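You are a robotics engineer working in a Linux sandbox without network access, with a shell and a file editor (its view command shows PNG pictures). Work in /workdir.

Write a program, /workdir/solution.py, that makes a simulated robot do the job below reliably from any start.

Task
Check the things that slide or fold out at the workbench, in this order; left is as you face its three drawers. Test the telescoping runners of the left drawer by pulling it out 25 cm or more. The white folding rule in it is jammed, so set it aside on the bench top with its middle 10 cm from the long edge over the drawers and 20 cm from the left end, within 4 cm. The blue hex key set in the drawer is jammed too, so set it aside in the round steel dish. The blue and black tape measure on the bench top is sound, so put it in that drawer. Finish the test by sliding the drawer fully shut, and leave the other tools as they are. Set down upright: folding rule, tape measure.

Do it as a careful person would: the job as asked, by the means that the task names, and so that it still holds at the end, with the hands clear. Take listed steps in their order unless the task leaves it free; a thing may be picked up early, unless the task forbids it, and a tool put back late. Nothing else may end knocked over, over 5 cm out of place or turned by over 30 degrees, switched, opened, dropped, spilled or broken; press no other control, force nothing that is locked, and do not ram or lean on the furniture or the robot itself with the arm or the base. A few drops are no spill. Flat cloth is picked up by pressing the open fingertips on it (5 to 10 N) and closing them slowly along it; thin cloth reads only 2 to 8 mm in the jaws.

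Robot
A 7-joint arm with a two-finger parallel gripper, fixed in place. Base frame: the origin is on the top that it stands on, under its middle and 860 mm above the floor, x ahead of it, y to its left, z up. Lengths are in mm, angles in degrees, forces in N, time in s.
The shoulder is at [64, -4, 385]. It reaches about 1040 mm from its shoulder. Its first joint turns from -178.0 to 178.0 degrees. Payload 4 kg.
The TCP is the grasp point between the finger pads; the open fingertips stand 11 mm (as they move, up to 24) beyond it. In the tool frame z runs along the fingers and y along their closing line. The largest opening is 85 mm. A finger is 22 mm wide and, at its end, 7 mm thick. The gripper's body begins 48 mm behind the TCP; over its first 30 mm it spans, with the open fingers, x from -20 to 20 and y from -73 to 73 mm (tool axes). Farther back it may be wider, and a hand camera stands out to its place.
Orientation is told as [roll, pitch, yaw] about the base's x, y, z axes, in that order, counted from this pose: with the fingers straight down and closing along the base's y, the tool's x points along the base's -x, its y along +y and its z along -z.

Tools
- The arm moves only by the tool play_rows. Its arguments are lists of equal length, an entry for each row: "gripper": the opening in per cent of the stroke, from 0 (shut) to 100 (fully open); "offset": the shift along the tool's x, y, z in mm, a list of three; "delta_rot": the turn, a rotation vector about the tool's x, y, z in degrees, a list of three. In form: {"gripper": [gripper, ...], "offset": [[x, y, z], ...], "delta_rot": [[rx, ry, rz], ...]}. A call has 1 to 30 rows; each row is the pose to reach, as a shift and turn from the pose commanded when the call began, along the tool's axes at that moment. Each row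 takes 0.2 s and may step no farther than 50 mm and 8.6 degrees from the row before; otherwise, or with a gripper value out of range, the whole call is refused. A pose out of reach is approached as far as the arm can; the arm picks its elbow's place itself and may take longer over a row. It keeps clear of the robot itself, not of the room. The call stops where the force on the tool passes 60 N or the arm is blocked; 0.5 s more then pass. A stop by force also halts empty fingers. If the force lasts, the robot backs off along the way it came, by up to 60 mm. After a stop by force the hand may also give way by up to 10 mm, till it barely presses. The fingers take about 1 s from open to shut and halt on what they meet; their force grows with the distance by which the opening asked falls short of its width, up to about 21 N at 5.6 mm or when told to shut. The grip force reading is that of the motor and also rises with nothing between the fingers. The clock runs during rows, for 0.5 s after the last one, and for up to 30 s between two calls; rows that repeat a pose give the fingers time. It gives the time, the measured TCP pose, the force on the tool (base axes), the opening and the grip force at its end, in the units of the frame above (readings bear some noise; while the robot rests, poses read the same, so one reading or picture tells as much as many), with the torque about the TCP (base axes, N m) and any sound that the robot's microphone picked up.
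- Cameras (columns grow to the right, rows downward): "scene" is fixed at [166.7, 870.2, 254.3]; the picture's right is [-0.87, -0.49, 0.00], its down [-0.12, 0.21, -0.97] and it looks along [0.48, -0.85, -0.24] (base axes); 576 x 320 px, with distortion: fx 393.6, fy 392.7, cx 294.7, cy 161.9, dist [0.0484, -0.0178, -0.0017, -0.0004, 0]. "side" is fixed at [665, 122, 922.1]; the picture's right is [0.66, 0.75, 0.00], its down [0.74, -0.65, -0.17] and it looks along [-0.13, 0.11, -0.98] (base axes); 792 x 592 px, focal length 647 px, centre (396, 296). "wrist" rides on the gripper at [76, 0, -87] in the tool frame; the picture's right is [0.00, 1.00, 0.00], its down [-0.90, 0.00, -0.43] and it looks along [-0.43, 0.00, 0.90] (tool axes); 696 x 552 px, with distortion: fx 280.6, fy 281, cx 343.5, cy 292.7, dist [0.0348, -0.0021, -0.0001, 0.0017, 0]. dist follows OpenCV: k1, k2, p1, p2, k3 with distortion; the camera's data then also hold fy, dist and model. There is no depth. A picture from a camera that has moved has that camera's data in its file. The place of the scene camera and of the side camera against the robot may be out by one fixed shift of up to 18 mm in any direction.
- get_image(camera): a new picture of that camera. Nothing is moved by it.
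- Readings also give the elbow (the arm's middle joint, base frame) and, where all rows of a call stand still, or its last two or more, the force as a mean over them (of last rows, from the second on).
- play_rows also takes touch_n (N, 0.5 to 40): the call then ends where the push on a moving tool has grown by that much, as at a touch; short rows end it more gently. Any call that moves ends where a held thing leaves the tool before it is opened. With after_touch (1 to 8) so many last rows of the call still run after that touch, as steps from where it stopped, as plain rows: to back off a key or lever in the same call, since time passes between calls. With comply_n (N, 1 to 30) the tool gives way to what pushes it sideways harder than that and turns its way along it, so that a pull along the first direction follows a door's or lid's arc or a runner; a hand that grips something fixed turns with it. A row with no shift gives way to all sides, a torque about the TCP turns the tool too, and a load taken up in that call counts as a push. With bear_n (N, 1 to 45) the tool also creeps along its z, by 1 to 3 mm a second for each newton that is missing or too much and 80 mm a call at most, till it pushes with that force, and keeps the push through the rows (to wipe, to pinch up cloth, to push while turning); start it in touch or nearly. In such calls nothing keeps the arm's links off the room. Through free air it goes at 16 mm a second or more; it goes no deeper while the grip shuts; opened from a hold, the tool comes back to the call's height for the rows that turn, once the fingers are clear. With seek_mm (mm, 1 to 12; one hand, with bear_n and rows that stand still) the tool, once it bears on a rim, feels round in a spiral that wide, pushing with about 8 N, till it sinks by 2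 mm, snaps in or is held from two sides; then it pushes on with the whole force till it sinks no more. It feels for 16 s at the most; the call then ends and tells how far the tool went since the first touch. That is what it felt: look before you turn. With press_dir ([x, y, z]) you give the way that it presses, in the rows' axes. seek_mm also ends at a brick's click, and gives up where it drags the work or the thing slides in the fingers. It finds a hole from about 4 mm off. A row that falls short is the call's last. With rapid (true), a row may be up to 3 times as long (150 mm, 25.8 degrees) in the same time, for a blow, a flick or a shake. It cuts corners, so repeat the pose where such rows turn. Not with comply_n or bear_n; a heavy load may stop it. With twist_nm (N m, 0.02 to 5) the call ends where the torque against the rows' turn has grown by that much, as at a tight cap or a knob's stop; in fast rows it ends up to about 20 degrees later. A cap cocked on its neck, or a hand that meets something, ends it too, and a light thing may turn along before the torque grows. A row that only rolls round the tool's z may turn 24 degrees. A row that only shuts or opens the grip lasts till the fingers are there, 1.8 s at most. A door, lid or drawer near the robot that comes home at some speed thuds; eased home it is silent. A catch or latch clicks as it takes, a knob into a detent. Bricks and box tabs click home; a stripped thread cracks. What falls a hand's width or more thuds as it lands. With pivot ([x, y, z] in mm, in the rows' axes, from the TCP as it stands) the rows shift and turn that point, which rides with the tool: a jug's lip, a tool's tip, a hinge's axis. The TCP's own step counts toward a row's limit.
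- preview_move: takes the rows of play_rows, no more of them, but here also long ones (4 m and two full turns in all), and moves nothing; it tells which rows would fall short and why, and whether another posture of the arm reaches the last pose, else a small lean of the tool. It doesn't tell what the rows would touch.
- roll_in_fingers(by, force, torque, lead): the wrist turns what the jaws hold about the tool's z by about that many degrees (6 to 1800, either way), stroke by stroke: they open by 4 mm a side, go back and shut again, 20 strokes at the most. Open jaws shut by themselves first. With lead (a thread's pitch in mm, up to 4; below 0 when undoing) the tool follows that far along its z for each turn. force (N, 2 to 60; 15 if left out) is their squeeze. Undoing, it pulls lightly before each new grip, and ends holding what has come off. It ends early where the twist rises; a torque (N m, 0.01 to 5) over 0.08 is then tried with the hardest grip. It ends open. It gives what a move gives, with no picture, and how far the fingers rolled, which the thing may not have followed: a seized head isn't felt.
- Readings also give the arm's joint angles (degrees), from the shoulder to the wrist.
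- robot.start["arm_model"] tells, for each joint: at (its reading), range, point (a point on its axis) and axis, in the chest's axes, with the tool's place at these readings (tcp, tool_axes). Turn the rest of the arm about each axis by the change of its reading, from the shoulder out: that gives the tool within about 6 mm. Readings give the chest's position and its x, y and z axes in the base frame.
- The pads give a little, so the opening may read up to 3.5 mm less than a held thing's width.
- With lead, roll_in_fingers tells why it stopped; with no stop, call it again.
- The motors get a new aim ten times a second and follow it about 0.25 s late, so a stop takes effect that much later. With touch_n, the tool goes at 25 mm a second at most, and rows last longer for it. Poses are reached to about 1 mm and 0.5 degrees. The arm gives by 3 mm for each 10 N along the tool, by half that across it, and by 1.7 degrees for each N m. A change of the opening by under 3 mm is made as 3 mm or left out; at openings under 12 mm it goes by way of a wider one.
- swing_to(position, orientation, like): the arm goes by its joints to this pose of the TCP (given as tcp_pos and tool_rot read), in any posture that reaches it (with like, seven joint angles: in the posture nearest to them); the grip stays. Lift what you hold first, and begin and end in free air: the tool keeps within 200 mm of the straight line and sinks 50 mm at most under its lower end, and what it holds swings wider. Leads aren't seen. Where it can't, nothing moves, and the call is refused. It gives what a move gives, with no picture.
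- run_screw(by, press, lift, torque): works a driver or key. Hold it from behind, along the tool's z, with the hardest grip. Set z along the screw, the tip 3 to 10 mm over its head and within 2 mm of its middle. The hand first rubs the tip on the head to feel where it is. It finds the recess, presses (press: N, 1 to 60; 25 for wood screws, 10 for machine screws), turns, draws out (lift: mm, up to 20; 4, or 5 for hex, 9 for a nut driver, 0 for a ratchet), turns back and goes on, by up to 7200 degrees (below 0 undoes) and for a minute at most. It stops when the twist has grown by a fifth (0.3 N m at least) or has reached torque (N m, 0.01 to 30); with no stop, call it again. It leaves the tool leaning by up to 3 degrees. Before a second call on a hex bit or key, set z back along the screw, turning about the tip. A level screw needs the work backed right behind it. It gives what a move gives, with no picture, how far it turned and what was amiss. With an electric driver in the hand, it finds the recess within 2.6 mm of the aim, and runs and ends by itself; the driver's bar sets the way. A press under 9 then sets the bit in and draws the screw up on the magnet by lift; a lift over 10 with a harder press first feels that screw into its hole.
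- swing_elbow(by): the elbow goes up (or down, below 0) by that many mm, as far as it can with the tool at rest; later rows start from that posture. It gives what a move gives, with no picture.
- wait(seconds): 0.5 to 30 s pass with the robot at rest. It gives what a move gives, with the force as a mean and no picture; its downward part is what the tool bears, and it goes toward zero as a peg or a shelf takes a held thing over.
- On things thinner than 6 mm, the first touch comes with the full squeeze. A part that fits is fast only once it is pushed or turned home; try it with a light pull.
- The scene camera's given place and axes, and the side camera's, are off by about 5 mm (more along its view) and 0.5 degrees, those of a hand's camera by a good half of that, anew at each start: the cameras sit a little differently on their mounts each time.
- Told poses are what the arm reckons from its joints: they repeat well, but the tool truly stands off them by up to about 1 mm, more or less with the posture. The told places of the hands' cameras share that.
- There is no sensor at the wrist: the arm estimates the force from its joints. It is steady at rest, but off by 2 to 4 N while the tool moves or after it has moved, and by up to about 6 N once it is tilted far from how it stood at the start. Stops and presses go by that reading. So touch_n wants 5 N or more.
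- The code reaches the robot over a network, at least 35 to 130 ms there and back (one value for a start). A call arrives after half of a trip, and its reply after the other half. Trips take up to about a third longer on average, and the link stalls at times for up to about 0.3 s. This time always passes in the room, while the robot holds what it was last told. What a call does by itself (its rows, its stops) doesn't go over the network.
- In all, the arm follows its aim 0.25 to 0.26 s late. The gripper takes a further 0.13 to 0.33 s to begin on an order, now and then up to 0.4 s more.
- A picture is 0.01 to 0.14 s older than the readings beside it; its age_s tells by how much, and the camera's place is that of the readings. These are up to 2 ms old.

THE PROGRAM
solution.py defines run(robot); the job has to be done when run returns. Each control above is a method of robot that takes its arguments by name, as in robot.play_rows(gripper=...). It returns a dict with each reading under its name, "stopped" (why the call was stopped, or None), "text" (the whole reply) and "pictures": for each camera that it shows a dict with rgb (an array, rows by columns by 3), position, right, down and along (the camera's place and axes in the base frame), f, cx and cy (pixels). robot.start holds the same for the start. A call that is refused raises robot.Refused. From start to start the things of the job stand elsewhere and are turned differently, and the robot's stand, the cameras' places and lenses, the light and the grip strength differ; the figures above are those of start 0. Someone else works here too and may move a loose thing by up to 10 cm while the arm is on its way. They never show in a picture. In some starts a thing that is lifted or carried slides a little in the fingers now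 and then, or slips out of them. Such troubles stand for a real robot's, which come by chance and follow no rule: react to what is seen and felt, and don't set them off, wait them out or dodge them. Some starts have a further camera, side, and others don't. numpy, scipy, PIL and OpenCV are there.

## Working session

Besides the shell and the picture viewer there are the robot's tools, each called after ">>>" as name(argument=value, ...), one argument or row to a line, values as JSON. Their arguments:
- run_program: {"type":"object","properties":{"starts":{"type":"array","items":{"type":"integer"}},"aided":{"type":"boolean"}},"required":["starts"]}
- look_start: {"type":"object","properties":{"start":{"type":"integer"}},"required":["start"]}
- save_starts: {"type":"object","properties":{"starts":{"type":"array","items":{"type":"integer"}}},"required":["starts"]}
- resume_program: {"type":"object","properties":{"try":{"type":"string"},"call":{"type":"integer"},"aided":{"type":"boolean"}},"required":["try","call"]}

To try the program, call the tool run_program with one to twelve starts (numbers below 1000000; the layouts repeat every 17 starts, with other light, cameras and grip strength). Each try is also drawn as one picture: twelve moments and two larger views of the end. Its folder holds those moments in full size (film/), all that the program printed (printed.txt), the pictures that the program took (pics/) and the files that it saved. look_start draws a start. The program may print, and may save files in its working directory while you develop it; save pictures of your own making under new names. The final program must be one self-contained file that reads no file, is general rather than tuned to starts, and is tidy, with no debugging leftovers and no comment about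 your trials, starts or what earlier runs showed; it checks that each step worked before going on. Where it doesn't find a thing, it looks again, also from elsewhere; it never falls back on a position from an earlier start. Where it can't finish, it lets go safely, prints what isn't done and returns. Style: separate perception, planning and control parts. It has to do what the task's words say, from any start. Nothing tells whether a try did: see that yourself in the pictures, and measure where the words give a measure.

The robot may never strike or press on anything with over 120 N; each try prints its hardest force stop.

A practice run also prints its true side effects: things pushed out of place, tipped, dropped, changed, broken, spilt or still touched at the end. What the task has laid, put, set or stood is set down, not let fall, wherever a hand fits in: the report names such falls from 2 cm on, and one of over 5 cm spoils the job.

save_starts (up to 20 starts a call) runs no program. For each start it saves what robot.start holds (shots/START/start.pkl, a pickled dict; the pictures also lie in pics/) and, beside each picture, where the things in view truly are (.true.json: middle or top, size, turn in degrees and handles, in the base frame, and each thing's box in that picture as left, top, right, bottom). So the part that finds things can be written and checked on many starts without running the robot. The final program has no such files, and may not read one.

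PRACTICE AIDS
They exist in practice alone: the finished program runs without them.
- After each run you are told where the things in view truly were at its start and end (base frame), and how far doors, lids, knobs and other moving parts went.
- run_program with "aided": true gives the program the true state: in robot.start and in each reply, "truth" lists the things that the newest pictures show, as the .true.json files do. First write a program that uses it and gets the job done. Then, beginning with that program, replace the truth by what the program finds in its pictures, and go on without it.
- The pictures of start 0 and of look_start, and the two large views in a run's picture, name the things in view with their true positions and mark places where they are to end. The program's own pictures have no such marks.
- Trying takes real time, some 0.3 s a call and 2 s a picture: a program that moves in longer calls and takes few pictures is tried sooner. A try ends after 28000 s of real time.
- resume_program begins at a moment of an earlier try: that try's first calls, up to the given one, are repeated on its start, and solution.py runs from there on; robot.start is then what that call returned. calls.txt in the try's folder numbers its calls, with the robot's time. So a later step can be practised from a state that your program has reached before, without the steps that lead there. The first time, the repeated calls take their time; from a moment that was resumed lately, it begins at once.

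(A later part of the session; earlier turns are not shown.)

>>> run_program(
  starts=[0,1,2,5,6,7,9,10,11,12,13,16],
  aided=true,
)

```text
start 0: the program ran to its end; ended at 158 s after 110 calls; force stops 0; side effects: none; picture: runs/007_start0/film.png
truly, at the start (base frame, mm): left bench drawer middle [630.0, -66.0, -130.0], slid to 0.0 (shut 0.0, open 330.0); steel parts dish middle [520.0, 0.0, 21.0], turned 180.0 degrees; tape measure middle [680.0, -80.0, 33.0], turned 180.0 degrees
truly, at the end (base frame, mm): left bench drawer middle [630.0, -66.0, -130.0], slid to -0.0 (shut 0.0, open 330.0); folding rule middle [771.0, 40.0, 17.0], turned -180.0 degrees; hex key set middle [521.0, 0.0, 28.0], turned 180.0 degrees; steel parts dish middle [520.0, 0.0, 21.0], turned 180.0 degrees; tape measure middle [542.0, -6.0, -128.0], turned -180.0 degrees; perch foot with nails middle [760.0, -280.0, 34.0], turned -90.0 degrees
truly, parts that move: left bench drawer slides from 0 (shut) to 330 (open) mm: 0 at the start, 0 to 298 on the way, -0 at the end; right nail slides from 0 (shut) to 24 (open) mm: 0 at the start, 0 to 0 on the way, 0 at the end; left nail slides from 0 (shut) to 24 (open) mm: 0 at the start, 0 to 0 on the way, 0 at the end; right screw slides from 0 (shut) to 28 (open) mm: 0 at the start, 0 to 0 on the way, 0 at the end; middle bench drawer slides from 0 (shut) to 330 (open) mm: 0 at the start, 0 to 0 on the way, 0 at the end; drill trigger slides from 0 (shut) to 8 (open) mm: -0 at the start, -0 to -0 on the way, -0 at the end; drill chuck turns from 0 (shut) to 360 (open) degrees: 0 at the start, 0 to 0 on the way, 0 at the end
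front 298.0 for 300
placed {'name': 'folding rule', 'centre': [771.0, 40.0, 17.0], 'size': [235.0, 17.0, 34.0], 'yaw': -180.0, 'tilt': 0, 'foot_top_z': [0.0, 34.0], '_now': 298.0}
placed {'name': 'hex key set', 'centre': [521.0, 0.0, 28.0], 'size': [105.0, 36.0, 28.0], 'yaw': 180.0, 'tilt': 0, 'foot_top_z': [14.0, 42.0], '_now': 298.0}
placed {'name': 'tape measure', 'centre': [542.0, 292.0, -128.0], 'size': [72.0, 32.0, 67.0], 'yaw': -180.0, 'tilt': 1, 'foot_top_z': [-161.0, -94.0], '_now': 298.0}
front 137.5 for 130

start 1: the program ran to its end; ended at 217 s after 146 calls; force stops 0; side effects: none; picture: runs/007_start1/film.png
truly, at the start (base frame, mm): left bench drawer middle [630.0, -66.0, -130.0], slid to 0.0 (shut 0.0, open 330.0); steel parts dish middle [520.0, 0.0, 21.0], turned 180.0 degrees; tape measure middle [680.0, -80.0, 33.0], turned 180.0 degrees
truly, at the end (base frame, mm): left bench drawer middle [630.0, -66.0, -130.0], slid to -0.0 (shut 0.0, open 330.0); folding rule middle [771.0, 40.0, 17.0], turned 180.0 degrees; hex key set middle [521.0, 0.0, 28.0], turned -180.0 degrees; steel parts dish middle [520.0, 0.0, 21.0], turned 180.0 degrees; tape measure middle [541.0, -7.0, -128.0], turned 180.0 degrees; perch foot with nails middle [760.0, -280.0, 34.0], turned -90.0 degrees
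truly, parts that move: left bench drawer slides from 0 (shut) to 330 (open) mm: 0 at the start, 0 to 298.3 on the way, -0 at the end; right nail slides from 0 (shut) to 24 (open) mm: 0 at the start, 0 to 0 on the way, 0 at the end; left nail slides from 0 (shut) to 24 (open) mm: 0 at the start, 0 to 0 on the way, 0 at the end; right screw slides from 0 (shut) to 28 (open) mm: 0 at the start, 0 to 0 on the way, 0 at the end; middle bench drawer slides from 0 (shut) to 330 (open) mm: 0 at the start, 0 to 0 on the way, 0 at the end; drill chuck turns from 0 (shut) to 360 (open) degrees: 0 at the start, 0 to 0 on the way, 0 at the end
le', 'centre': [693.0, 350.0, -144.0], 'size': [235.0, 17.0, 34.0], 'yaw': 178.0, 'tilt': 0, 'foot_top_z': [-161.0, -127.0], '_now': 298.3}
after slip {'name': 'folding rule', 'centre': [693.0, 350.0, -144.0], 'size': [235.0, 17.0, 34.0], 'yaw': 178.0, 'tilt': 0, 'foot_top_z': [-161.0, -127.0], '_now': 298.3}
placed {'name': 'folding rule', 'centre': [771.0, 40.0, 17.0], 'size': [235.0, 17.0, 34.0], 'yaw': 180.0, 'tilt': 0, 'foot_top_z': [0.0, 34.0], '_now': 298.3}
placed {'name': 'hex key set', 'centre': [521.0, 0.0, 28.0], 'size': [105.0, 36.0, 28.0], 'yaw': -180.0, 'tilt': 0, 'foot_top_z': [14.0, 42.0], '_now': 298.3}
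SLIP tape measure time_s: 139.2; tcp_pos: [679.7, -80.4, 110.3]; tool_rot: [-0.2, 15.3, 179.8]; ft_force: [1.2, -1.4, -0.7]; moment: [0.12, 0.09, -0.05]; opening: 0.0; grasp_force: 4.3; joint angles: [-16.9, 53.6, -14.4, 85.1, 19.1, 28.2, -6.2]; elbow: [382.0, -103.0, 636.1]; joints allow a turn about the tool's z of: [230.0, -210.0]; chest position: [0.1, -0.1, 384.8]; chest axes: [[1.0, 0.0, 0.0], [0.0, 1.0, 0.0], [0.0, 0.0, 1.0]]; stopped in row 3: the held thing left the tool; the commanded pose is now the measured one {'name': 'tape measure', 'centre': [681.0, -80.0, 33.0], 'size': [72.0, 32.0, 67.0], 'yaw': 179.0, 'tilt': 1, 'foot_top_z': [0.0, 67.0], '_now': 298.3}
after slip {'name': 'tape measure', 'centre': [681.0, -80.0, 33.0], 'size': [72.0, 32.0, 67.0], 'yaw': 179.0, 'tilt': 1, 'foot_top_z': [0.0, 67.0], '_now': 298.3}
SLIP tape measure time_s: 153.2; tcp_pos: [681.1, -80.1, 110.7]; tool_rot: [0.0, 15.2, 178.7]; ft_force: [0.7, -1.0, -1.7]; moment: [0.17, 0.04, -0.05]; opening: 0.0; grasp_force: 6.1; joint angles: [-15.6, 53.4, -12.7, 84.8, 17.3, 28.3, -6.3]; elbow: [382.9, -96.0, 637.0]; joints allow a turn about the tool's z of: [230.0, -220.0]; chest position: [0.1, -0.1, 384.8]; chest axes: [[1.0, 0.0, 0.0], [0.0, 1.0, 0.0], [0.0, 0.0, 1.0]]; stopped in row 3: the held thing left the tool; the commanded pose is now the measured one {'name': 'tape measure', 'centre': [681.0, -80.0, 33.0], 'size': [72.0, 32.0, 67.0], 'yaw': 179.0, 'tilt': 1, 'foot_top_z': [0.0, 67.0], '_now': 298.3}
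after slip {'name': 'tape measure', 'centre': [681.0, -80.0, 33.0], 'size': [72.0, 32.0, 67.0], 'yaw': 179.0, 'tilt': 1, 'foot_top_z': [0.0, 67.0], '_now': 298.3}
placed {'name': 'tape measure', 'centre': [541.0, 291.0, -128.0], 'size': [72.0, 32.0, 67.0], 'yaw': 180.0, 'tilt': 1, 'foot_top_z': [-161.0, -94.0], '_now': 298.3}
front 134.3 for 130

start 2: the program ran to its end; ended at 168 s after 110 calls; force stops 0; side effects: none; picture: runs/007_start2/film.png
truly, at the start (base frame, mm): left bench drawer middle [580.0, -66.0, -130.0], slid to 0.0 (shut 0.0, open 330.0); steel parts dish middle [470.0, 0.0, 21.0], turned 180.0 degrees; tape measure middle [630.0, -80.0, 33.0], turned 180.0 degrees
truly, at the end (base frame, mm): left bench drawer middle [580.0, -66.0, -130.0], slid to -0.0 (shut 0.0, open 330.0); folding rule middle [721.0, 40.0, 17.0], turned 180.0 degrees; hex key set middle [472.0, -1.0, 28.0], turned 180.0 degrees; steel parts dish middle [470.0, 0.0, 21.0], turned 180.0 degrees; tape measure middle [490.0, -7.0, -128.0], turned 180.0 degrees; perch foot with nails middle [710.0, -280.0, 34.0], turned -90.0 degrees
truly, parts that move: left bench drawer slides from 0 (shut) to 330 (open) mm: 0 at the start, 0 to 298.4 on the way, -0 at the end; right nail slides from 0 (shut) to 24 (open) mm: 0 at the start, 0 to 0 on the way, 0 at the end; left nail slides from 0 (shut) to 24 (open) mm: 0 at the start, 0 to 0 on the way, 0 at the end; right screw slides from 0 (shut) to 28 (open) mm: 0 at the start, 0 to 0 on the way, 0 at the end; left screw slides from 0 (shut) to 28 (open) mm: 0 at the start, 0 to 0 on the way, 0 at the end; middle bench drawer slides from 0 (shut) to 330 (open) mm: 0 at the start, 0 to 0 on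 the way, 0 at the end; drill trigger slides from 0 (shut) to 8 (open) mm: -0 at the start, -0 to -0 on the way, -0 at the end; drill chuck turns from 0 (shut) to 360 (open) degrees: 0 at the start, 0 to 0 on the way, 0 at the end
front 298.4 for 300
placed {'name': 'folding rule', 'centre': [721.0, 40.0, 17.0], 'size': [235.0, 17.0, 34.0], 'yaw': 180.0, 'tilt': 0, 'foot_top_z': [0.0, 34.0], '_now': 298.4}
placed {'name': 'hex key set', 'centre': [472.0, -1.0, 28.0], 'size': [105.0, 36.0, 28.0], 'yaw': 180.0, 'tilt': 0, 'foot_top_z': [14.0, 42.0], '_now': 298.4}
placed {'name': 'tape measure', 'centre': [490.0, 291.0, -128.0], 'size': [72.0, 32.0, 67.0], 'yaw': 180.0, 'tilt': 1, 'foot_top_z': [-161.0, -94.0], '_now': 298.4}
front 132.4 for 130

start 5: the program ran to its end; ended at 165 s after 110 calls; force stops 0; side effects: none; picture: runs/007_start5/film.png
truly, at the start (base frame, mm): left bench drawer middle [630.0, -66.0, -130.0], slid to 0.0 (shut 0.0, open 330.0); steel parts dish middle [520.0, 0.0, 21.0], turned 180.0 degrees; tape measure middle [680.0, -80.0, 33.0], turned 180.0 degrees
truly, at the end (base frame, mm): left bench drawer middle [630.0, -66.0, -130.0], slid to -0.0 (shut 0.0, open 330.0); folding rule middle [771.0, 40.0, 17.0], turned 180.0 degrees; hex key set middle [520.0, 0.0, 28.0], turned 180.0 degrees; steel parts dish middle [520.0, 0.0, 21.0], turned 180.0 degrees; tape measure middle [542.0, -9.0, -128.0], turned 180.0 degrees; perch foot with nails middle [760.0, -280.0, 34.0], turned -90.0 degrees
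truly, parts that move: left bench drawer slides from 0 (shut) to 330 (open) mm: 0 at the start, 0 to 298.7 on the way, -0 at the end; right nail slides from 0 (shut) to 24 (open) mm: 0 at the start, 0 to 0 on the way, 0 at the end; left nail slides from 0 (shut) to 24 (open) mm: 0 at the start, 0 to 0 on the way, 0 at the end; right screw slides from 0 (shut) to 28 (open) mm: 0 at the start, 0 to 0 on the way, 0 at the end; middle bench drawer slides from 0 (shut) to 330 (open) mm: 0 at the start, 0 to 0 on the way, 0 at the end; drill trigger slides from 0 (shut) to 8 (open) mm: -0 at the start, -0 to -0 on the way, -0 at the end; drill chuck turns from 0 (shut) to 360 (open) degrees: 0 at the start, 0 to 0 on the way, 0 at the end
front 298.7 for 300
placed {'name': 'folding rule', 'centre': [771.0, 40.0, 17.0], 'size': [235.0, 17.0, 34.0], 'yaw': 180.0, 'tilt': 0, 'foot_top_z': [0.0, 34.0], '_now': 298.7}
placed {'name': 'hex key set', 'centre': [520.0, 0.0, 28.0], 'size': [105.0, 36.0, 28.0], 'yaw': 180.0, 'tilt': 0, 'foot_top_z': [14.0, 42.0], '_now': 298.6}
placed {'name': 'tape measure', 'centre': [542.0, 290.0, -128.0], 'size': [72.0, 32.0, 67.0], 'yaw': 180.0, 'tilt': 1, 'foot_top_z': [-161.0, -94.0], '_now': 298.7}
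front 133.1 for 130

start 6: the program ran to its end; ended at 187 s after 131 calls; force stops 0; side effects: folding rule tipped; picture: runs/007_start6/film.png
truly, at the start (base frame, mm): left bench drawer middle [630.0, -66.0, -130.0], slid to 0.0 (shut 0.0, open 330.0); steel parts dish middle [520.0, 0.0, 21.0], turned 180.0 degrees; tape measure middle [680.0, -80.0, 33.0], turned 180.0 degrees
truly, at the end (base frame, mm): left bench drawer middle [630.0, -66.0, -130.0], slid to -0.0 (shut 0.0, open 330.0); hex key set middle [522.0, 0.0, 28.0], turned -180.0 degrees; steel parts dish middle [520.0, 0.0, 21.0], turned -180.0 degrees; tape measure middle [541.0, -8.0, -128.0], turned 180.0 degrees; perch foot with nails middle [760.0, -280.0, 34.0], turned -90.0 degrees
truly, parts that move: left bench drawer slides from 0 (shut) to 330 (open) mm: 0 at the start, 0 to 298.4 on the way, -0 at the end; right nail slides from 0 (shut) to 24 (open) mm: 0 at the start, 0 to 0 on the way, 0 at the end; left nail slides from 0 (shut) to 24 (open) mm: 0 at the start, 0 to 0 on the way, 0 at the end; right screw slides from 0 (shut) to 28 (open) mm: 0 at the start, 0 to 0 on the way, 0 at the end; middle bench drawer slides from 0 (shut) to 330 (open) mm: 0 at the start, 0 to 0 on the way, 0 at the end; drill trigger slides from 0 (shut) to 8 (open) mm: -0 at the start, -0 to -0 on the way, -0 at the end; drill chuck turns from 0 (shut) to 360 (open) degrees: 0 at the start, 0 to 0 on the way, 0 at the end
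[690.0, 352.0, -144.0], 'size': [235.0, 17.0, 34.0], 'yaw': 180.0, 'tilt': 0, 'foot_top_z': [-161.0, -127.0], '_now': 298.4}
after slip {'name': 'folding rule', 'centre': [690.0, 352.0, -144.0], 'size': [235.0, 17.0, 34.0], 'yaw': 180.0, 'tilt': 0, 'foot_top_z': [-161.0, -127.0], '_now': 298.4}
SLIP folding rule time_s: 73.9; tcp_pos: [689.8, 351.3, 6.4]; tool_rot: [-10.7, 19.7, 176.4]; ft_force: [1.1, 0.4, -2.4]; moment: [0.01, 0.18, 0.21]; opening: 0.0; grasp_force: 35.8; joint angles: [27.4, 70.3, -4.9, 68.3, 16.7, 19.8, -44.5]; elbow: [414.0, 177.0, 527.1]; joints allow a turn about the tool's z of: [180.0, -250.0]; chest position: [0.0, -0.0, 384.7]; chest axes: [[1.0, 0.0, 0.0], [0.0, 1.0, 0.0], [0.0, 0.0, 1.0]]; stopped in row 6: the held thing left the tool; the commanded pose is now the measured one {'name': 'folding rule', 'centre': [695.0, 373.0, -152.0], 'size': [235.0, 17.0, 34.0], 'yaw': 179.0, 'tilt': 90, 'foot_top_z': [-161.0, -144.0], '_now': 298.4}
after slip {'name': 'folding rule', 'centre': [695.0, 373.0, -152.0], 'size': [235.0, 17.0, 34.0], 'yaw': 179.0, 'tilt': 90, 'foot_top_z': [-161.0, -144.0], '_now': 298.4}
TIPPED {'name': 'folding rule', 'centre': [695.0, 373.0, -152.0], 'size': [235.0, 17.0, 34.0], 'yaw': 179.0, 'tilt': 90, 'foot_top_z': [-161.0, -144.0], '_now': 298.4}
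placed {'name': 'hex key set', 'centre': [522.0, 0.0, 28.0], 'size': [105.0, 36.0, 28.0], 'yaw': -180.0, 'tilt': 0, 'foot_top_z': [14.0, 42.0], '_now': 298.4}
SLIP tape measure time_s: 122.7; tcp_pos: [626.4, 60.6, 110.4]; tool_rot: [0.1, 15.0, 179.8]; ft_force: [1.3, -1.5, -1.9]; moment: [0.16, 0.22, -0.01]; opening: 0.0; grasp_force: 23.5; joint angles: [3.1, 48.0, -6.2, 97.5, 18.5, 20.7, -23.4]; elbow: [372.1, 10.9, 667.0]; joints allow a turn about the tool's z of: [220.0, -240.0]; chest position: [0.0, -0.0, 384.7]; chest axes: [[1.0, 0.0, 0.0], [0.0, 1.0, 0.0], [0.0, 0.0, 1.0]]; stopped in row 7: the held thing left the tool; the commanded pose is now the measured one {'name': 'tape measure', 'centre': [647.0, 8.0, 33.0], 'size': [72.0, 32.0, 67.0], 'yaw': 180.0, 'tilt': 1, 'foot_top_z': [0.0, 67.0], '_now': 298.4}
after slip {'name': 'tape measure', 'centre': [647.0, 8.0, 33.0], 'size': [72.0, 32.0, 67.0], 'yaw': 180.0, 'tilt': 1, 'foot_top_z': [0.0, 67.0], '_now': 298.4}
placed {'name': 'tape measure', 'centre': [541.0, 291.0, -128.0], 'size': [72.0, 32.0, 67.0], 'yaw': 180.0, 'tilt': 1, 'foot_top_z': [-161.0, -94.0], '_now': 298.4}
front 132.0 for 130

start 7: the program ran to its end; ended at 162 s after 110 calls; force stops 0; side effects: none; picture: runs/007_start7/film.png
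truly, at the start (base frame, mm): left bench drawer middle [630.0, -66.0, -130.0], slid to 0.0 (shut 0.0, open 330.0); steel parts dish middle [520.0, 0.0, 21.0], turned 180.0 degrees; tape measure middle [680.0, -80.0, 33.0], turned 180.0 degrees
truly, at the end (base frame, mm): left bench drawer middle [630.0, -66.0, -130.0], slid to -0.0 (shut 0.0, open 330.0); folding rule middle [772.0, 40.0, 17.0], turned 180.0 degrees; hex key set middle [521.0, 0.0, 28.0], turned -180.0 degrees; steel parts dish middle [520.0, 0.0, 21.0], turned 180.0 degrees; tape measure middle [539.0, -6.0, -128.0], turned -180.0 degrees; perch foot with nails middle [760.0, -280.0, 34.0], turned -90.0 degrees
truly, parts that move: left bench drawer slides from 0 (shut) to 330 (open) mm: 0 at the start, 0 to 297.2 on the way, -0 at the end; right nail slides from 0 (shut) to 24 (open) mm: 0 at the start, 0 to 0 on the way, 0 at the end; left nail slides from 0 (shut) to 24 (open) mm: 0 at the start, 0 to 0 on the way, 0 at the end; right screw slides from 0 (shut) to 28 (open) mm: 0 at the start, 0 to 0 on the way, 0 at the end; middle bench drawer slides from 0 (shut) to 330 (open) mm: 0 at the start, 0 to 0 on the way, 0 at the end; drill direction switch slides from 0 (shut) to 8 (open) mm: 0 at the start, 0 to 0 on the way, 0 at the end; drill trigger slides from 0 (shut) to 8 (open) mm: -0 at the start, -0 to -0 on the way, -0 at the end; drill chuck turns from 0 (shut) to 360 (open) degrees: 0 at the start, 0 to 0 on the way, 0 at the end
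front 297.2 for 300
placed {'name': 'folding rule', 'centre': [772.0, 40.0, 17.0], 'size': [235.0, 17.0, 34.0], 'yaw': 180.0, 'tilt': 0, 'foot_top_z': [0.0, 34.0], '_now': 297.2}
placed {'name': 'hex key set', 'centre': [521.0, 0.0, 28.0], 'size': [105.0, 36.0, 28.0], 'yaw': -180.0, 'tilt': 0, 'foot_top_z': [14.0, 42.0], '_now': 297.2}
placed {'name': 'tape measure', 'centre': [540.0, 291.0, -128.0], 'size': [72.0, 32.0, 67.0], 'yaw': -180.0, 'tilt': 1, 'foot_top_z': [-161.0, -94.0], '_now': 297.2}
front 135.2 for 130

start 9: the program ran to its end; ended at 167 s after 110 calls; force stops 0; side effects: none; picture: runs/007_start9/film.png
truly, at the start (base frame, mm): left bench drawer middle [630.0, -66.0, -130.0], slid to 0.0 (shut 0.0, open 330.0); steel parts dish middle [520.0, 0.0, 21.0], turned 180.0 degrees; tape measure middle [680.0, -80.0, 33.0], turned 180.0 degrees
truly, at the end (base frame, mm): left bench drawer middle [630.0, -66.0, -130.0], slid to -0.0 (shut 0.0, open 330.0); folding rule middle [770.0, 40.0, 17.0], turned 180.0 degrees; hex key set middle [519.0, 0.0, 28.0], turned 180.0 degrees; steel parts dish middle [520.0, 0.0, 21.0], turned 180.0 degrees; tape measure middle [541.0, -9.0, -128.0], turned 180.0 degrees; perch foot with nails middle [760.0, -280.0, 34.0], turned -90.0 degrees
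truly, parts that move: left bench drawer slides from 0 (shut) to 330 (open) mm: 0 at the start, 0 to 298.6 on the way, -0 at the end; right nail slides from 0 (shut) to 24 (open) mm: 0 at the start, 0 to 0 on the way, 0 at the end; left nail slides from 0 (shut) to 24 (open) mm: 0 at the start, 0 to 0 on the way, 0 at the end; right screw slides from 0 (shut) to 28 (open) mm: 0 at the start, 0 to 0 on the way, 0 at the end; middle bench drawer slides from 0 (shut) to 330 (open) mm: 0 at the start, 0 to 0 on the way, 0 at the end; drill trigger slides from 0 (shut) to 8 (open) mm: -0 at the start, -0 to -0 on the way, -0 at the end; drill chuck turns from 0 (shut) to 360 (open) degrees: 0 at the start, 0 to 0 on the way, 0 at the end
front 298.6 for 300
placed {'name': 'folding rule', 'centre': [770.0, 40.0, 17.0], 'size': [235.0, 17.0, 34.0], 'yaw': 180.0, 'tilt': 0, 'foot_top_z': [0.0, 34.0], '_now': 298.6}
placed {'name': 'hex key set', 'centre': [519.0, 0.0, 28.0], 'size': [105.0, 36.0, 28.0], 'yaw': 180.0, 'tilt': 0, 'foot_top_z': [14.0, 42.0], '_now': 298.6}
placed {'name': 'tape measure', 'centre': [541.0, 290.0, -128.0], 'size': [72.0, 32.0, 67.0], 'yaw': 180.0, 'tilt': 1, 'foot_top_z': [-161.0, -94.0], '_now': 298.6}
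front 133.7 for 130

start 10: the program ran to its end; ended at 168 s after 110 calls; force stops 0; side effects: none; picture: runs/007_start10/film.png
truly, at the start (base frame, mm): left bench drawer middle [630.0, -66.0, -130.0], slid to 0.0 (shut 0.0, open 330.0); steel parts dish middle [520.0, 0.0, 21.0], turned 180.0 degrees; tape measure middle [680.0, -80.0, 33.0], turned 180.0 degrees; marking pencil middle [481.0, -300.0, 4.0], turned 176.0 degrees; perch foot with nails middle [760.0, -280.0, 34.0], turned -90.0 degrees
truly, at the end (base frame, mm): left bench drawer middle [630.0, -66.0, -130.0], slid to -0.0 (shut 0.0, open 330.0); folding rule middle [771.0, 40.0, 17.0], turned 180.0 degrees; hex key set middle [521.0, 0.0, 28.0], turned 180.0 degrees; steel parts dish middle [520.0, 0.0, 21.0], turned -180.0 degrees; tape measure middle [541.0, -7.0, -128.0], turned 180.0 degrees; perch foot with nails middle [760.0, -280.0, 34.0], turned -90.0 degrees
truly, parts that move: left bench drawer slides from 0 (shut) to 330 (open) mm: 0 at the start, 0 to 296.9 on the way, -0 at the end; right nail slides from 0 (shut) to 24 (open) mm: 0 at the start, 0 to 0 on the way, 0 at the end; left nail slides from 0 (shut) to 24 (open) mm: 0 at the start, 0 to 0 on the way, 0 at the end; right screw slides from 0 (shut) to 28 (open) mm: 0 at the start, 0 to 0 on the way, 0 at the end; middle bench drawer slides from 0 (shut) to 330 (open) mm: 0 at the start, 0 to 0 on the way, 0 at the end; drill direction switch slides from 0 (shut) to 8 (open) mm: 0 at the start, 0 to 0 on the way, 0 at the end; drill trigger slides from 0 (shut) to 8 (open) mm: -0 at the start, -0 to -0 on the way, -0 at the end; drill chuck turns from 0 (shut) to 360 (open) degrees: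 0 at the start, 0 to 0 on the way, 0 at the end
front 296.9 for 300
placed {'name': 'folding rule', 'centre': [771.0, 40.0, 17.0], 'size': [235.0, 17.0, 34.0], 'yaw': 180.0, 'tilt': 0, 'foot_top_z': [0.0, 34.0], '_now': 296.9}
placed {'name': 'hex key set', 'centre': [521.0, 0.0, 28.0], 'size': [105.0, 36.0, 28.0], 'yaw': 180.0, 'tilt': 0, 'foot_top_z': [14.0, 42.0], '_now': 296.9}
placed {'name': 'tape measure', 'centre': [541.0, 290.0, -128.0], 'size': [72.0, 32.0, 67.0], 'yaw': 180.0, 'tilt': 1, 'foot_top_z': [-161.0, -94.0], '_now': 296.9}
front 133.4 for 130

start 11: the program ran to its end; ended at 164 s after 110 calls; force stops 0; side effects: none; picture: runs/007_start11/film.png
truly, at the start (base frame, mm): left bench drawer middle [630.0, -66.0, -130.0], slid to 0.0 (shut 0.0, open 330.0); workbench top [170.0, -245.0, 0.0], turned 180.0 degrees; steel parts dish middle [520.0, 0.0, 21.0], turned 180.0 degrees; tape measure middle [680.0, -80.0, 33.0], turned 180.0 degrees
truly, at the end (base frame, mm): left bench drawer middle [630.0, -66.0, -130.0], slid to -0.0 (shut 0.0, open 330.0); folding rule middle [770.0, 40.0, 17.0], turned -180.0 degrees; workbench top [170.0, -245.0, 0.0], turned 180.0 degrees; hex key set middle [520.0, 0.0, 28.0], turned -180.0 degrees; steel parts dish middle [520.0, 0.0, 21.0], turned 180.0 degrees; tape measure middle [541.0, -9.0, -128.0], turned 180.0 degrees; perch foot with nails middle [760.0, -280.0, 34.0], turned -90.0 degrees
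truly, parts that move: left bench drawer slides from 0 (shut) to 330 (open) mm: 0 at the start, 0 to 298.9 on the way, -0 at the end; right nail slides from 0 (shut) to 24 (open) mm: 0 at the start, 0 to 0 on the way, 0 at the end; left nail slides from 0 (shut) to 24 (open) mm: 0 at the start, 0 to 0 on the way, 0 at the end; right screw slides from 0 (shut) to 28 (open) mm: 0 at the start, 0 to 0 on the way, 0 at the end; middle bench drawer slides from 0 (shut) to 330 (open) mm: 0 at the start, 0 to 0 on the way, 0 at the end; drill direction switch slides from 0 (shut) to 8 (open) mm: 0 at the start, 0 to 0 on the way, 0 at the end; drill trigger slides from 0 (shut) to 8 (open) mm: -0 at the start, -0 to -0 on the way, -0 at the end
front 298.9 for 300
placed {'name': 'folding rule', 'centre': [770.0, 40.0, 17.0], 'size': [235.0, 17.0, 34.0], 'yaw': -180.0, 'tilt': 0, 'foot_top_z': [0.0, 34.0], '_now': 298.9}
placed {'name': 'hex key set', 'centre': [520.0, 0.0, 28.0], 'size': [105.0, 36.0, 28.0], 'yaw': -180.0, 'tilt': 0, 'foot_top_z': [14.0, 42.0], '_now': 298.9}
placed {'name': 'tape measure', 'centre': [541.0, 290.0, -128.0], 'size': [72.0, 32.0, 67.0], 'yaw': -180.0, 'tilt': 1, 'foot_top_z': [-161.0, -94.0], '_now': 298.9}
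front 134.8 for 130

start 12: the program ran to its end; ended at 199 s after 139 calls; force stops 0; side effects: none; picture: runs/007_start12/film.png
truly, at the start (base frame, mm): left bench drawer middle [630.0, -66.0, -130.0], slid to 0.0 (shut 0.0, open 330.0); steel parts dish middle [520.0, 0.0, 21.0], turned 180.0 degrees; tape measure middle [680.0, -80.0, 33.0], turned 180.0 degrees; short perch rail middle [260.0, -185.0, 19.0], turned -179.0 degrees
truly, at the end (base frame, mm): left bench drawer middle [630.0, -66.0, -130.0], slid to -0.0 (shut 0.0, open 330.0); folding rule middle [772.0, 40.0, 17.0], turned 180.0 degrees; hex key set middle [521.0, 0.0, 28.0], turned 180.0 degrees; steel parts dish middle [520.0, 0.0, 21.0], turned 180.0 degrees; tape measure middle [540.0, -8.0, -128.0], turned 180.0 degrees; perch foot with nails middle [760.0, -280.0, 34.0], turned -90.0 degrees
truly, parts that move: left bench drawer slides from 0 (shut) to 330 (open) mm: 0 at the start, 0 to 298.2 on the way, -0 at the end; right nail slides from 0 (shut) to 24 (open) mm: 0 at the start, 0 to 0 on the way, 0 at the end; left nail slides from 0 (shut) to 24 (open) mm: 0 at the start, 0 to 0 on the way, 0 at the end; right screw slides from 0 (shut) to 28 (open) mm: 0 at the start, 0 to 0 on the way, 0 at the end; middle bench drawer slides from 0 (shut) to 330 (open) mm: 0 at the start, 0 to 0 on the way, 0 at the end; drill trigger slides from 0 (shut) to 8 (open) mm: -0 at the start, -0 to -0 on the way, -0 at the end; drill chuck turns from 0 (shut) to 360 (open) degrees: 0 at the start, 0 to 0 on the way, 0 at the end
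front 298.2 for 300
placed {'name': 'folding rule', 'centre': [772.0, 40.0, 17.0], 'size': [235.0, 17.0, 34.0], 'yaw': 180.0, 'tilt': 0, 'foot_top_z': [0.0, 34.0], '_now': 298.2}
SLIP hex key set time_s: 89.3; tcp_pos: [509.6, 180.6, 100.2]; tool_rot: [-4.5, 5.3, 179.4]; ft_force: [-0.5, 2.6, -1.7]; moment: [-0.24, 0.02, -0.1]; opening: 0.0; grasp_force: 10.9; joint angles: [12.0, 45.9, -12.3, 105.9, 16.6, 23.1, -35.5]; elbow: [356.1, 57.0, 678.0]; joints allow a turn about the tool's z of: [210.0, -260.0]; chest position: [0.0, 0.1, 384.8]; chest axes: [[1.0, 0.0, 0.0], [0.0, 1.0, 0.0], [0.0, 0.0, 1.0]]; heard: thud; stopped in row 7: the held thing left the tool; the commanded pose is now the measured one {'name': 'hex key set', 'centre': [505.0, 233.0, -147.0], 'size': [105.0, 36.0, 28.0], 'yaw': 180.0, 'tilt': 0, 'foot_top_z': [-161.0, -133.0], '_now': 298.2}
after slip {'name': 'hex key set', 'centre': [505.0, 233.0, -147.0], 'size': [105.0, 36.0, 28.0], 'yaw': 180.0, 'tilt': 0, 'foot_top_z': [-161.0, -133.0], '_now': 298.2}
placed {'name': 'hex key set', 'centre': [521.0, 0.0, 28.0], 'size': [105.0, 36.0, 28.0], 'yaw': 180.0, 'tilt': 0, 'foot_top_z': [14.0, 42.0], '_now': 298.2}
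SLIP tape measure time_s: 136.2; tcp_pos: [539.6, 290.8, 18.1]; tool_rot: [-0.1, 14.9, -180.0]; ft_force: [-0.7, 0.4, -0.7]; moment: [-0.06, -0.15, -0.12]; opening: 0.0; grasp_force: 13.1; joint angles: [40.5, 59.0, 7.4, 96.1, 11.3, 13.4, -48.1]; elbow: [338.0, 229.9, 600.9]; joints allow a turn about the tool's z of: [200.0, -270.0]; chest position: [0.0, 0.1, 384.8]; chest axes: [[1.0, 0.0, 0.0], [0.0, 1.0, 0.0], [0.0, 0.0, 1.0]]; heard: thud; stopped in row 5: the held thing left the tool; the commanded pose is now the measured one {'name': 'tape measure', 'centre': [539.0, 290.0, -128.0], 'size': [72.0, 32.0, 67.0], 'yaw': -180.0, 'tilt': 1, 'foot_top_z': [-161.0, -94.0], '_now': 298.2}
after slip {'name': 'tape measure', 'centre': [539.0, 290.0, -128.0], 'size': [72.0, 32.0, 67.0], 'yaw': -180.0, 'tilt': 1, 'foot_top_z': [-161.0, -94.0], '_now': 298.2}
placed {'name': 'tape measure', 'centre': [540.0, 291.0, -128.0], 'size': [72.0, 32.0, 67.0], 'yaw': 180.0, 'tilt': 1, 'foot_top_z': [-161.0, -94.0], '_now': 298.2}
front 132.7 for 130

start 13: the program ran to its end; ended at 203 s after 143 calls; force stops 0; side effects: folding rule tipped; picture: runs/007_start13/film.png
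truly, at the start (base frame, mm): left bench drawer middle [630.0, -66.0, -130.0], slid to 0.0 (shut 0.0, open 330.0); steel parts dish middle [520.0, 0.0, 21.0], turned 180.0 degrees; tape measure middle [680.0, -80.0, 33.0], turned 180.0 degrees; short perch rail middle [260.0, -185.0, 19.0], turned -179.0 degrees
truly, at the end (base frame, mm): left bench drawer middle [630.0, -66.0, -130.0], slid to -0.0 (shut 0.0, open 330.0); hex key set middle [521.0, 0.0, 28.0], turned -180.0 degrees; steel parts dish middle [520.0, 0.0, 21.0], turned 180.0 degrees; tape measure middle [540.0, -8.0, -128.0], turned 180.0 degrees; perch foot with nails middle [760.0, -280.0, 34.0], turned -90.0 degrees
truly, parts that move: left bench drawer slides from 0 (shut) to 330 (open) mm: 0 at the start, 0 to 298.3 on the way, -0 at the end; right nail slides from 0 (shut) to 24 (open) mm: 0 at the start, 0 to 0 on the way, 0 at the end; left nail slides from 0 (shut) to 24 (open) mm: 0 at the start, 0 to 0 on the way, 0 at the end; right screw slides from 0 (shut) to 28 (open) mm: 0 at the start, 0 to 0 on the way, 0 at the end; middle bench drawer slides from 0 (shut) to 330 (open) mm: 0 at the start, 0 to 0 on the way, 0 at the end; drill trigger slides from 0 (shut) to 8 (open) mm: -0 at the start, -0 to -0 on the way, -0 at the end; drill chuck turns from 0 (shut) to 360 (open) degrees: 0 at the start, 0 to 0 on the way, 0 at the end
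, 0.0], [0.0, 1.0, 0.0], [0.0, 0.0, 1.0]]; stopped in row 5: the held thing left the tool; the commanded pose is now the measured one {'name': 'hex key set', 'centre': [502.0, 338.0, -147.0], 'size': [105.0, 36.0, 28.0], 'yaw': 180.0, 'tilt': 0, 'foot_top_z': [-161.0, -133.0], '_now': 298.2}
after slip {'name': 'hex key set', 'centre': [502.0, 338.0, -147.0], 'size': [105.0, 36.0, 28.0], 'yaw': 180.0, 'tilt': 0, 'foot_top_z': [-161.0, -133.0], '_now': 298.2}
SLIP hex key set time_s: 95.4; tcp_pos: [500.8, 337.0, -25.2]; tool_rot: [-8.0, 4.9, 179.7]; ft_force: [1.5, 2.2, -0.8]; moment: [0.01, 0.37, -0.06]; opening: 0.0; grasp_force: 16.2; joint angles: [30.0, 64.9, -8.4, 91.2, 13.0, 15.9, -45.3]; elbow: [392.2, 186.0, 563.9]; joints allow a turn about the tool's z of: [200.0, -260.0]; chest position: [-0.1, -0.1, 384.8]; chest axes: [[1.0, 0.0, 0.0], [0.0, 1.0, 0.0], [0.0, 0.0, 1.0]]; stopped in row 5: the held thing left the tool; the commanded pose is now the measured one {'name': 'hex key set', 'centre': [499.0, 348.0, -147.0], 'size': [105.0, 36.0, 28.0], 'yaw': 180.0, 'tilt': 0, 'foot_top_z': [-161.0, -133.0], '_now': 298.3}
after slip {'name': 'hex key set', 'centre': [499.0, 348.0, -147.0], 'size': [105.0, 36.0, 28.0], 'yaw': 180.0, 'tilt': 0, 'foot_top_z': [-161.0, -133.0], '_now': 298.3}
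placed {'name': 'hex key set', 'centre': [521.0, 0.0, 28.0], 'size': [105.0, 36.0, 28.0], 'yaw': -180.0, 'tilt': 0, 'foot_top_z': [14.0, 42.0], '_now': 298.3}
SLIP tape measure time_s: 141.5; tcp_pos: [618.7, 84.8, 111.2]; tool_rot: [0.1, 15.0, -180.0]; ft_force: [-2.2, 1.7, 2.8]; moment: [-0.17, -0.27, 0.13]; opening: 0.0; grasp_force: 18.2; joint angles: [7.1, 47.5, -4.5, 98.3, 17.1, 20.2, -24.9]; elbow: [368.1, 33.0, 668.9]; joints allow a turn about the tool's z of: [220.0, -240.0]; chest position: [-0.1, -0.1, 384.8]; chest axes: [[1.0, 0.0, 0.0], [0.0, 1.0, 0.0], [0.0, 0.0, 1.0]]; stopped in row 8: the held thing left the tool; the commanded pose is now the measured one {'name': 'tape measure', 'centre': [637.0, 36.0, 33.0], 'size': [72.0, 32.0, 67.0], 'yaw': 180.0, 'tilt': 1, 'foot_top_z': [0.0, 67.0], '_now': 298.3}
after slip {'name': 'tape measure', 'centre': [637.0, 36.0, 33.0], 'size': [72.0, 32.0, 67.0], 'yaw': 180.0, 'tilt': 1, 'foot_top_z': [0.0, 67.0], '_now': 298.3}
placed {'name': 'tape measure', 'centre': [540.0, 290.0, -128.0], 'size': [72.0, 32.0, 67.0], 'yaw': 180.0, 'tilt': 1, 'foot_top_z': [-161.0, -94.0], '_now': 298.3}
front 135.0 for 130

start 16: the program ran to its end; ended at 176 s after 110 calls; force stops 0; side effects: none; picture: runs/007_start16/film.png
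truly, at the start (base frame, mm): left bench drawer middle [580.0, -66.0, -130.0], slid to 0.0 (shut 0.0, open 330.0); workbench top [120.0, -245.0, 0.0], turned 180.0 degrees; steel parts dish middle [470.0, 0.0, 21.0], turned 180.0 degrees; tape measure middle [630.0, -80.0, 33.0], turned 180.0 degrees
truly, at the end (base frame, mm): left bench drawer middle [580.0, -66.0, -130.0], slid to 0.0 (shut 0.0, open 330.0); folding rule middle [721.0, 40.0, 17.0], turned 180.0 degrees; workbench top [120.0, -245.0, 0.0], turned 180.0 degrees; hex key set middle [471.0, 0.0, 28.0], turned 180.0 degrees; steel parts dish middle [470.0, 0.0, 21.0], turned 180.0 degrees; tape measure middle [490.0, -5.0, -128.0], turned -180.0 degrees; perch foot with nails middle [710.0, -280.0, 34.0], turned -90.0 degrees
truly, parts that move: left bench drawer slides from 0 (shut) to 330 (open) mm: 0 at the start, 0 to 295.6 on the way, 0 at the end; right nail slides from 0 (shut) to 24 (open) mm: 0 at the start, 0 to 0 on the way, 0 at the end; left nail slides from 0 (shut) to 24 (open) mm: 0 at the start, 0 to 0 on the way, 0 at the end; right screw slides from 0 (shut) to 28 (open) mm: 0 at the start, 0 to 0 on the way, 0 at the end; left screw slides from 0 (shut) to 28 (open) mm: 0 at the start, 0 to 0 on the way, 0 at the end; middle bench drawer slides from 0 (shut) to 330 (open) mm: 0 at the start, 0 to 0 on the way, 0 at the end; drill trigger slides from 0 (shut) to 8 (open) mm: -0 at the start, -0 to -0 on the way, -0 at the end; drill chuck turns from 0 (shut) to 360 (open) degrees: 0 at the start, 0 to 0 on the way, 0 at the end
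front 295.5 for 300
placed {'name': 'folding rule', 'centre': [721.0, 40.0, 17.0], 'size': [235.0, 17.0, 34.0], 'yaw': 180.0, 'tilt': 0, 'foot_top_z': [0.0, 34.0], '_now': 295.5}
placed {'name': 'hex key set', 'centre': [471.0, 0.0, 28.0], 'size': [105.0, 36.0, 28.0], 'yaw': 180.0, 'tilt': 0, 'foot_top_z': [14.0, 42.0], '_now': 295.5}
placed {'name': 'tape measure', 'centre': [490.0, 290.0, -128.0], 'size': [72.0, 32.0, 67.0], 'yaw': 180.0, 'tilt': 1, 'foot_top_z': [-161.0, -94.0], '_now': 295.6}
front 135.9 for 130
```

```bash
cd /workdir; cat > dev/slips.py <<'EOF'
import sys,re
for d in sys.argv[1:]:
    print('==',d)
    for l in open(d+'/log.txt'):
        m=re.match(r'(\S+) (\w*) (\[.*?\]) (\[.*?\]) F(\[.*?\]) op (\S+) (\S+) q\[.*?\] (.*)',l)
        if m and m[2] in('grip','lift','carry','lower','set') and '([' in m[8]:
            print(m[1],m[2],m[3],'op',m[6],m[7],'SLIP' if 'left the' in m[8] else '',m[8][m[8].index('(['):].strip())
EOF
python3 dev/slips.py runs/007_start{1,6,12,13}; grep -h MOVED runs/007_*/printed.txt | cut -c1-200
```

```text
== runs/007_start1
62.1 grip [689.8, 342.2, -125.7] op 17.2 28.1  ([-6.0, 0.0, 16.0], 179.0, 10)
63.6 lift [689.3, 341.8, -29.7] op 0.0 14.9 SLIP ([-36.0, 12.0, 108.0], 178.0, 0)
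77.4 grip [692.7, 349.6, -126.0] op 17.2 27.7  ([-5.0, -0.0, 17.0], 178.0, 9)
79.8 lift [693.0, 349.3, 69.2] op 17.2 27.7  ([-5.0, 0.0, 17.0], 178.0, 9)
83.4 carry [770.1, 39.3, 69.7] op 16.8 28.0  ([-5.0, 0.0, 16.0], 180.0, 1)
84.4 lower [770.2, 41.2, 54.7] op 16.8 27.5  ([-5.0, 0.0, 16.0], -180.0, 0)
87.9 set [770.0, 39.9, 34.5] op 16.8 28.2  ([-5.0, -0.0, 17.0], 180.0, 1)
106.0 grip [500.7, 332.6, -131.7] op 37.8 28.1  ([-2.0, 1.0, 15.0], 179.0, 1)
108.7 lift [500.3, 331.1, 99.0] op 35.9 28.3  ([-2.0, 0.0, 15.0], 180.0, 8)
112.3 carry [520.5, 0.6, 99.4] op 35.9 27.4  ([-2.0, -0.0, 14.0], -180.0, 0)
113.3 lower [520.2, 1.1, 61.8] op 35.9 27.6  ([-1.0, 0.0, 15.0], -180.0, 0)
116.6 set [520.7, -0.4, 42.9] op 35.9 28.2  ([-2.0, -0.0, 15.0], -180.0, 0)
138.0 grip [679.9, -80.0, 42.3] op 32.0 27.9  ([-2.0, 0.0, 9.0], 180.0, 0)
139.2 lift [679.7, -80.4, 110.3] op 0.0 4.3 SLIP ([-19.0, -0.0, 75.0], 179.0, 1)
151.8 grip [680.8, -79.6, 41.5] op 32.0 27.6  ([-2.0, -1.0, 8.0], 179.0, 0)
153.2 lift [681.1, -80.1, 110.7] op 0.0 6.1 SLIP ([-20.0, -0.0, 75.0], 179.0, 1)
165.4 grip [680.8, -79.9, 42.4] op 32.0 27.4  ([-2.0, 0.0, 9.0], 179.0, 0)
166.7 lift [680.2, -79.6, 109.5] op 32.0 28.2  ([-2.0, 0.0, 9.0], 179.0, 0)
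170.7 carry [540.6, 289.7, 107.8] op 32.0 27.8  ([-2.0, 1.0, 9.0], 180.0, 1)
173.6 lower [540.6, 291.3, -98.1] op 32.0 28.3  ([-2.0, 0.0, 9.0], 180.0, 0)
177.0 set [540.8, 290.8, -118.6] op 32.0 28.0  ([-2.0, -0.0, 8.0], 180.0, 0)
== runs/007_start6
57.5 grip [689.0, 342.3, -126.6] op 16.7 44.8  ([-5.0, 1.0, 16.0], 180.0, 9)
59.1 lift [689.1, 341.3, -19.8] op 0.0 31.7 SLIP ([-41.0, 10.0, 117.0], 180.0, 0)
72.1 grip [690.0, 352.1, -126.9] op 16.7 44.9  ([-6.0, 1.0, 15.0], 180.0, 10)
73.9 lift [689.8, 351.3, 6.4] op 0.0 35.8 SLIP ([-50.0, 6.0, 152.0], 179.0, 90)
89.5 grip [499.2, 331.8, -131.2] op 38.1 44.5  ([-0.0, 1.0, 15.0], 180.0, 2)
92.1 lift [497.8, 331.0, 98.2] op 36.0 44.7  ([0.0, -0.0, 13.0], 180.0, 8)
95.6 carry [520.3, 0.1, 99.4] op 36.0 45.0  ([-0.0, 0.0, 19.0], -180.0, 1)
96.7 lower [520.3, 0.2, 62.2] op 36.0 44.5  ([-0.0, -1.0, 19.0], 180.0, 0)
99.2 set [520.2, 0.1, 47.3] op 36.0 44.8  ([0.0, 0.0, 19.0], -180.0, 0)
119.5 grip [679.1, -79.8, 42.5] op 31.9 45.0  ([-2.0, 0.0, 9.0], -180.0, 0)
120.7 lift [679.4, -80.2, 109.6] op 31.9 44.6  ([-2.0, -0.0, 8.0], -180.0, 0)
122.7 carry [626.4, 60.6, 110.4] op 0.0 23.5 SLIP ([0.0, 52.0, 80.0], 180.0, 1)
134.7 grip [647.1, 7.8, 41.9] op 31.9 44.6  ([-2.0, -0.0, 9.0], -180.0, 0)
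136.1 lift [646.4, 7.6, 110.6] op 31.9 44.7  ([-2.0, -0.0, 8.0], -180.0, 0)
139.6 carry [540.7, 290.4, 108.1] op 31.9 44.6  ([-2.0, 0.0, 8.0], 180.0, 1)
142.4 lower [540.9, 291.1, -98.4] op 31.9 45.0  ([-4.0, 0.0, 11.0], 180.0, 3)
145.3 set [541.5, 291.0, -113.8] op 31.9 43.9  ([-5.0, 0.0, 11.0], 180.0, 3)
== runs/007_start12
58.3 grip [689.0, 342.7, -126.4] op 17.3 19.6  ([-5.0, -0.0, 16.0], 180.0, 10)
60.5 lift [688.6, 342.2, 68.9] op 17.3 19.7  ([-4.0, -0.0, 16.0], 180.0, 10)
63.8 carry [770.7, 40.7, 69.3] op 17.3 20.0  ([-4.0, -0.0, 16.0], 180.0, 0)
64.7 lower [770.0, 40.5, 55.6] op 16.7 19.6  ([-5.0, 0.0, 16.0], 179.0, 0)
68.2 set [771.2, 39.7, 33.4] op 16.7 19.6  ([-5.0, -0.0, 16.0], 180.0, 0)
84.6 grip [500.7, 332.3, -131.8] op 36.0 19.5  ([-2.0, 0.0, 13.0], 180.0, 7)
87.3 lift [500.2, 332.7, 99.1] op 36.0 20.1  ([-1.0, -0.0, 13.0], 180.0, 8)
89.3 carry [509.6, 180.6, 100.2] op 0.0 10.9 SLIP ([-28.0, -33.0, 249.0], 180.0, 0)
101.7 grip [504.6, 232.8, -132.8] op 36.0 19.7  ([0.0, -1.0, 12.0], -180.0, 8)
104.2 lift [505.0, 231.6, 100.1] op 36.0 19.3  ([-0.0, 0.0, 12.0], -180.0, 8)
106.9 carry [520.3, -0.4, 99.9] op 36.0 19.9  ([-1.0, 1.0, 14.0], 180.0, 0)
107.9 lower [519.7, 0.5, 61.9] op 36.0 19.6  ([-0.0, 1.0, 15.0], -180.0, 0)
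111.1 set [520.3, 0.1, 42.6] op 36.0 19.8  ([-1.0, 0.0, 15.0], 180.0, 0)
129.7 grip [679.3, -79.5, 41.7] op 32.0 19.5  ([-2.0, 0.0, 9.0], 180.0, 1)
130.8 lift [679.9, -80.7, 110.5] op 32.0 20.1  ([-2.0, 0.0, 8.0], 180.0, 0)
134.8 carry [539.2, 289.6, 110.8] op 32.0 20.2  ([-1.0, -0.0, 8.0], -180.0, 0)
136.2 lower [539.6, 290.8, 18.1] op 0.0 13.1 SLIP ([-38.0, 1.0, 141.0], -180.0, 1)
148.6 grip [539.2, 289.9, -119.2] op 32.0 20.1  ([-2.0, -0.0, 8.0], -180.0, 0)
151.2 lift [538.5, 289.6, 109.8] op 32.0 19.8  ([-2.0, -0.0, 7.0], 180.0, 1)
152.1 carry [540.2, 290.0, 110.1] op 32.0 19.6  ([-2.0, -0.0, 8.0], -180.0, 0)
154.9 lower [539.7, 290.8, -98.9] op 32.0 19.9  ([-3.0, -0.0, 8.0], 180.0, 0)
158.3 set [539.8, 290.4, -119.3] op 32.0 20.0  ([-3.0, -1.0, 7.0], 180.0, 0)
== runs/007_start13
61.8 grip [690.0, 342.5, -126.4] op 16.8 22.8  ([-5.0, 0.0, 16.0], -180.0, 10)
63.4 lift [689.4, 343.1, -5.9] op 0.0 16.4 SLIP ([-47.0, -0.0, 141.0], 178.0, 90)
79.5 grip [499.8, 332.5, -131.6] op 36.0 22.8  ([0.0, 0.0, 14.0], 180.0, 8)
81.0 lift [499.0, 331.2, -29.7] op 12.5 0.9 SLIP ([-7.0, 10.0, 117.0], 180.0, 0)
93.9 grip [501.5, 337.3, -132.5] op 38.3 22.8  ([-1.0, 0.0, 15.0], 180.0, 1)
95.4 lift [500.8, 337.0, -25.2] op 0.0 16.2 SLIP ([-12.0, 6.0, 122.0], 180.0, 0)
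108.0 grip [498.9, 346.8, -132.2] op 38.3 22.4  ([-1.0, -0.0, 15.0], 179.0, 1)
110.6 lift [498.2, 347.3, 100.0] op 36.0 23.0  ([-0.0, -1.0, 15.0], 180.0, 7)
114.2 carry [519.0, 0.1, 99.3] op 36.0 22.7  ([-1.0, 0.0, 15.0], 180.0, 1)
115.2 lower [520.2, -0.1, 62.3] op 36.0 22.6  ([-1.0, -0.0, 15.0], 180.0, 1)
118.4 set [520.5, 0.2, 43.4] op 36.0 23.1  ([-1.0, 0.0, 14.0], 180.0, 1)
138.2 grip [679.8, -79.9, 42.1] op 32.0 22.9  ([-2.0, 0.0, 9.0], 180.0, 1)
139.4 lift [678.7, -80.5, 109.6] op 32.0 22.4  ([-2.0, -0.0, 8.0], 180.0, 1)
141.5 carry [618.7, 84.8, 111.2] op 0.0 18.2 SLIP ([-3.0, 49.0, 80.0], 180.0, 1)
153.3 grip [637.0, 34.7, 42.1] op 32.0 22.7  ([-2.0, -0.0, 8.0], 180.0, 0)
154.5 lift [636.8, 35.1, 109.9] op 32.0 23.1  ([-3.0, 0.0, 8.0], 180.0, 0)
157.5 carry [540.7, 290.4, 109.1] op 32.0 22.7  ([-3.0, 0.0, 9.0], 180.0, 1)
160.3 lower [539.7, 290.5, -98.5] op 32.0 22.4  ([-2.0, -0.0, 8.0], 180.0, 0)
163.5 set [540.3, 289.8, -118.6] op 32.0 22.9  ([-2.0, -0.0, 8.0], 180.0, 0)
```

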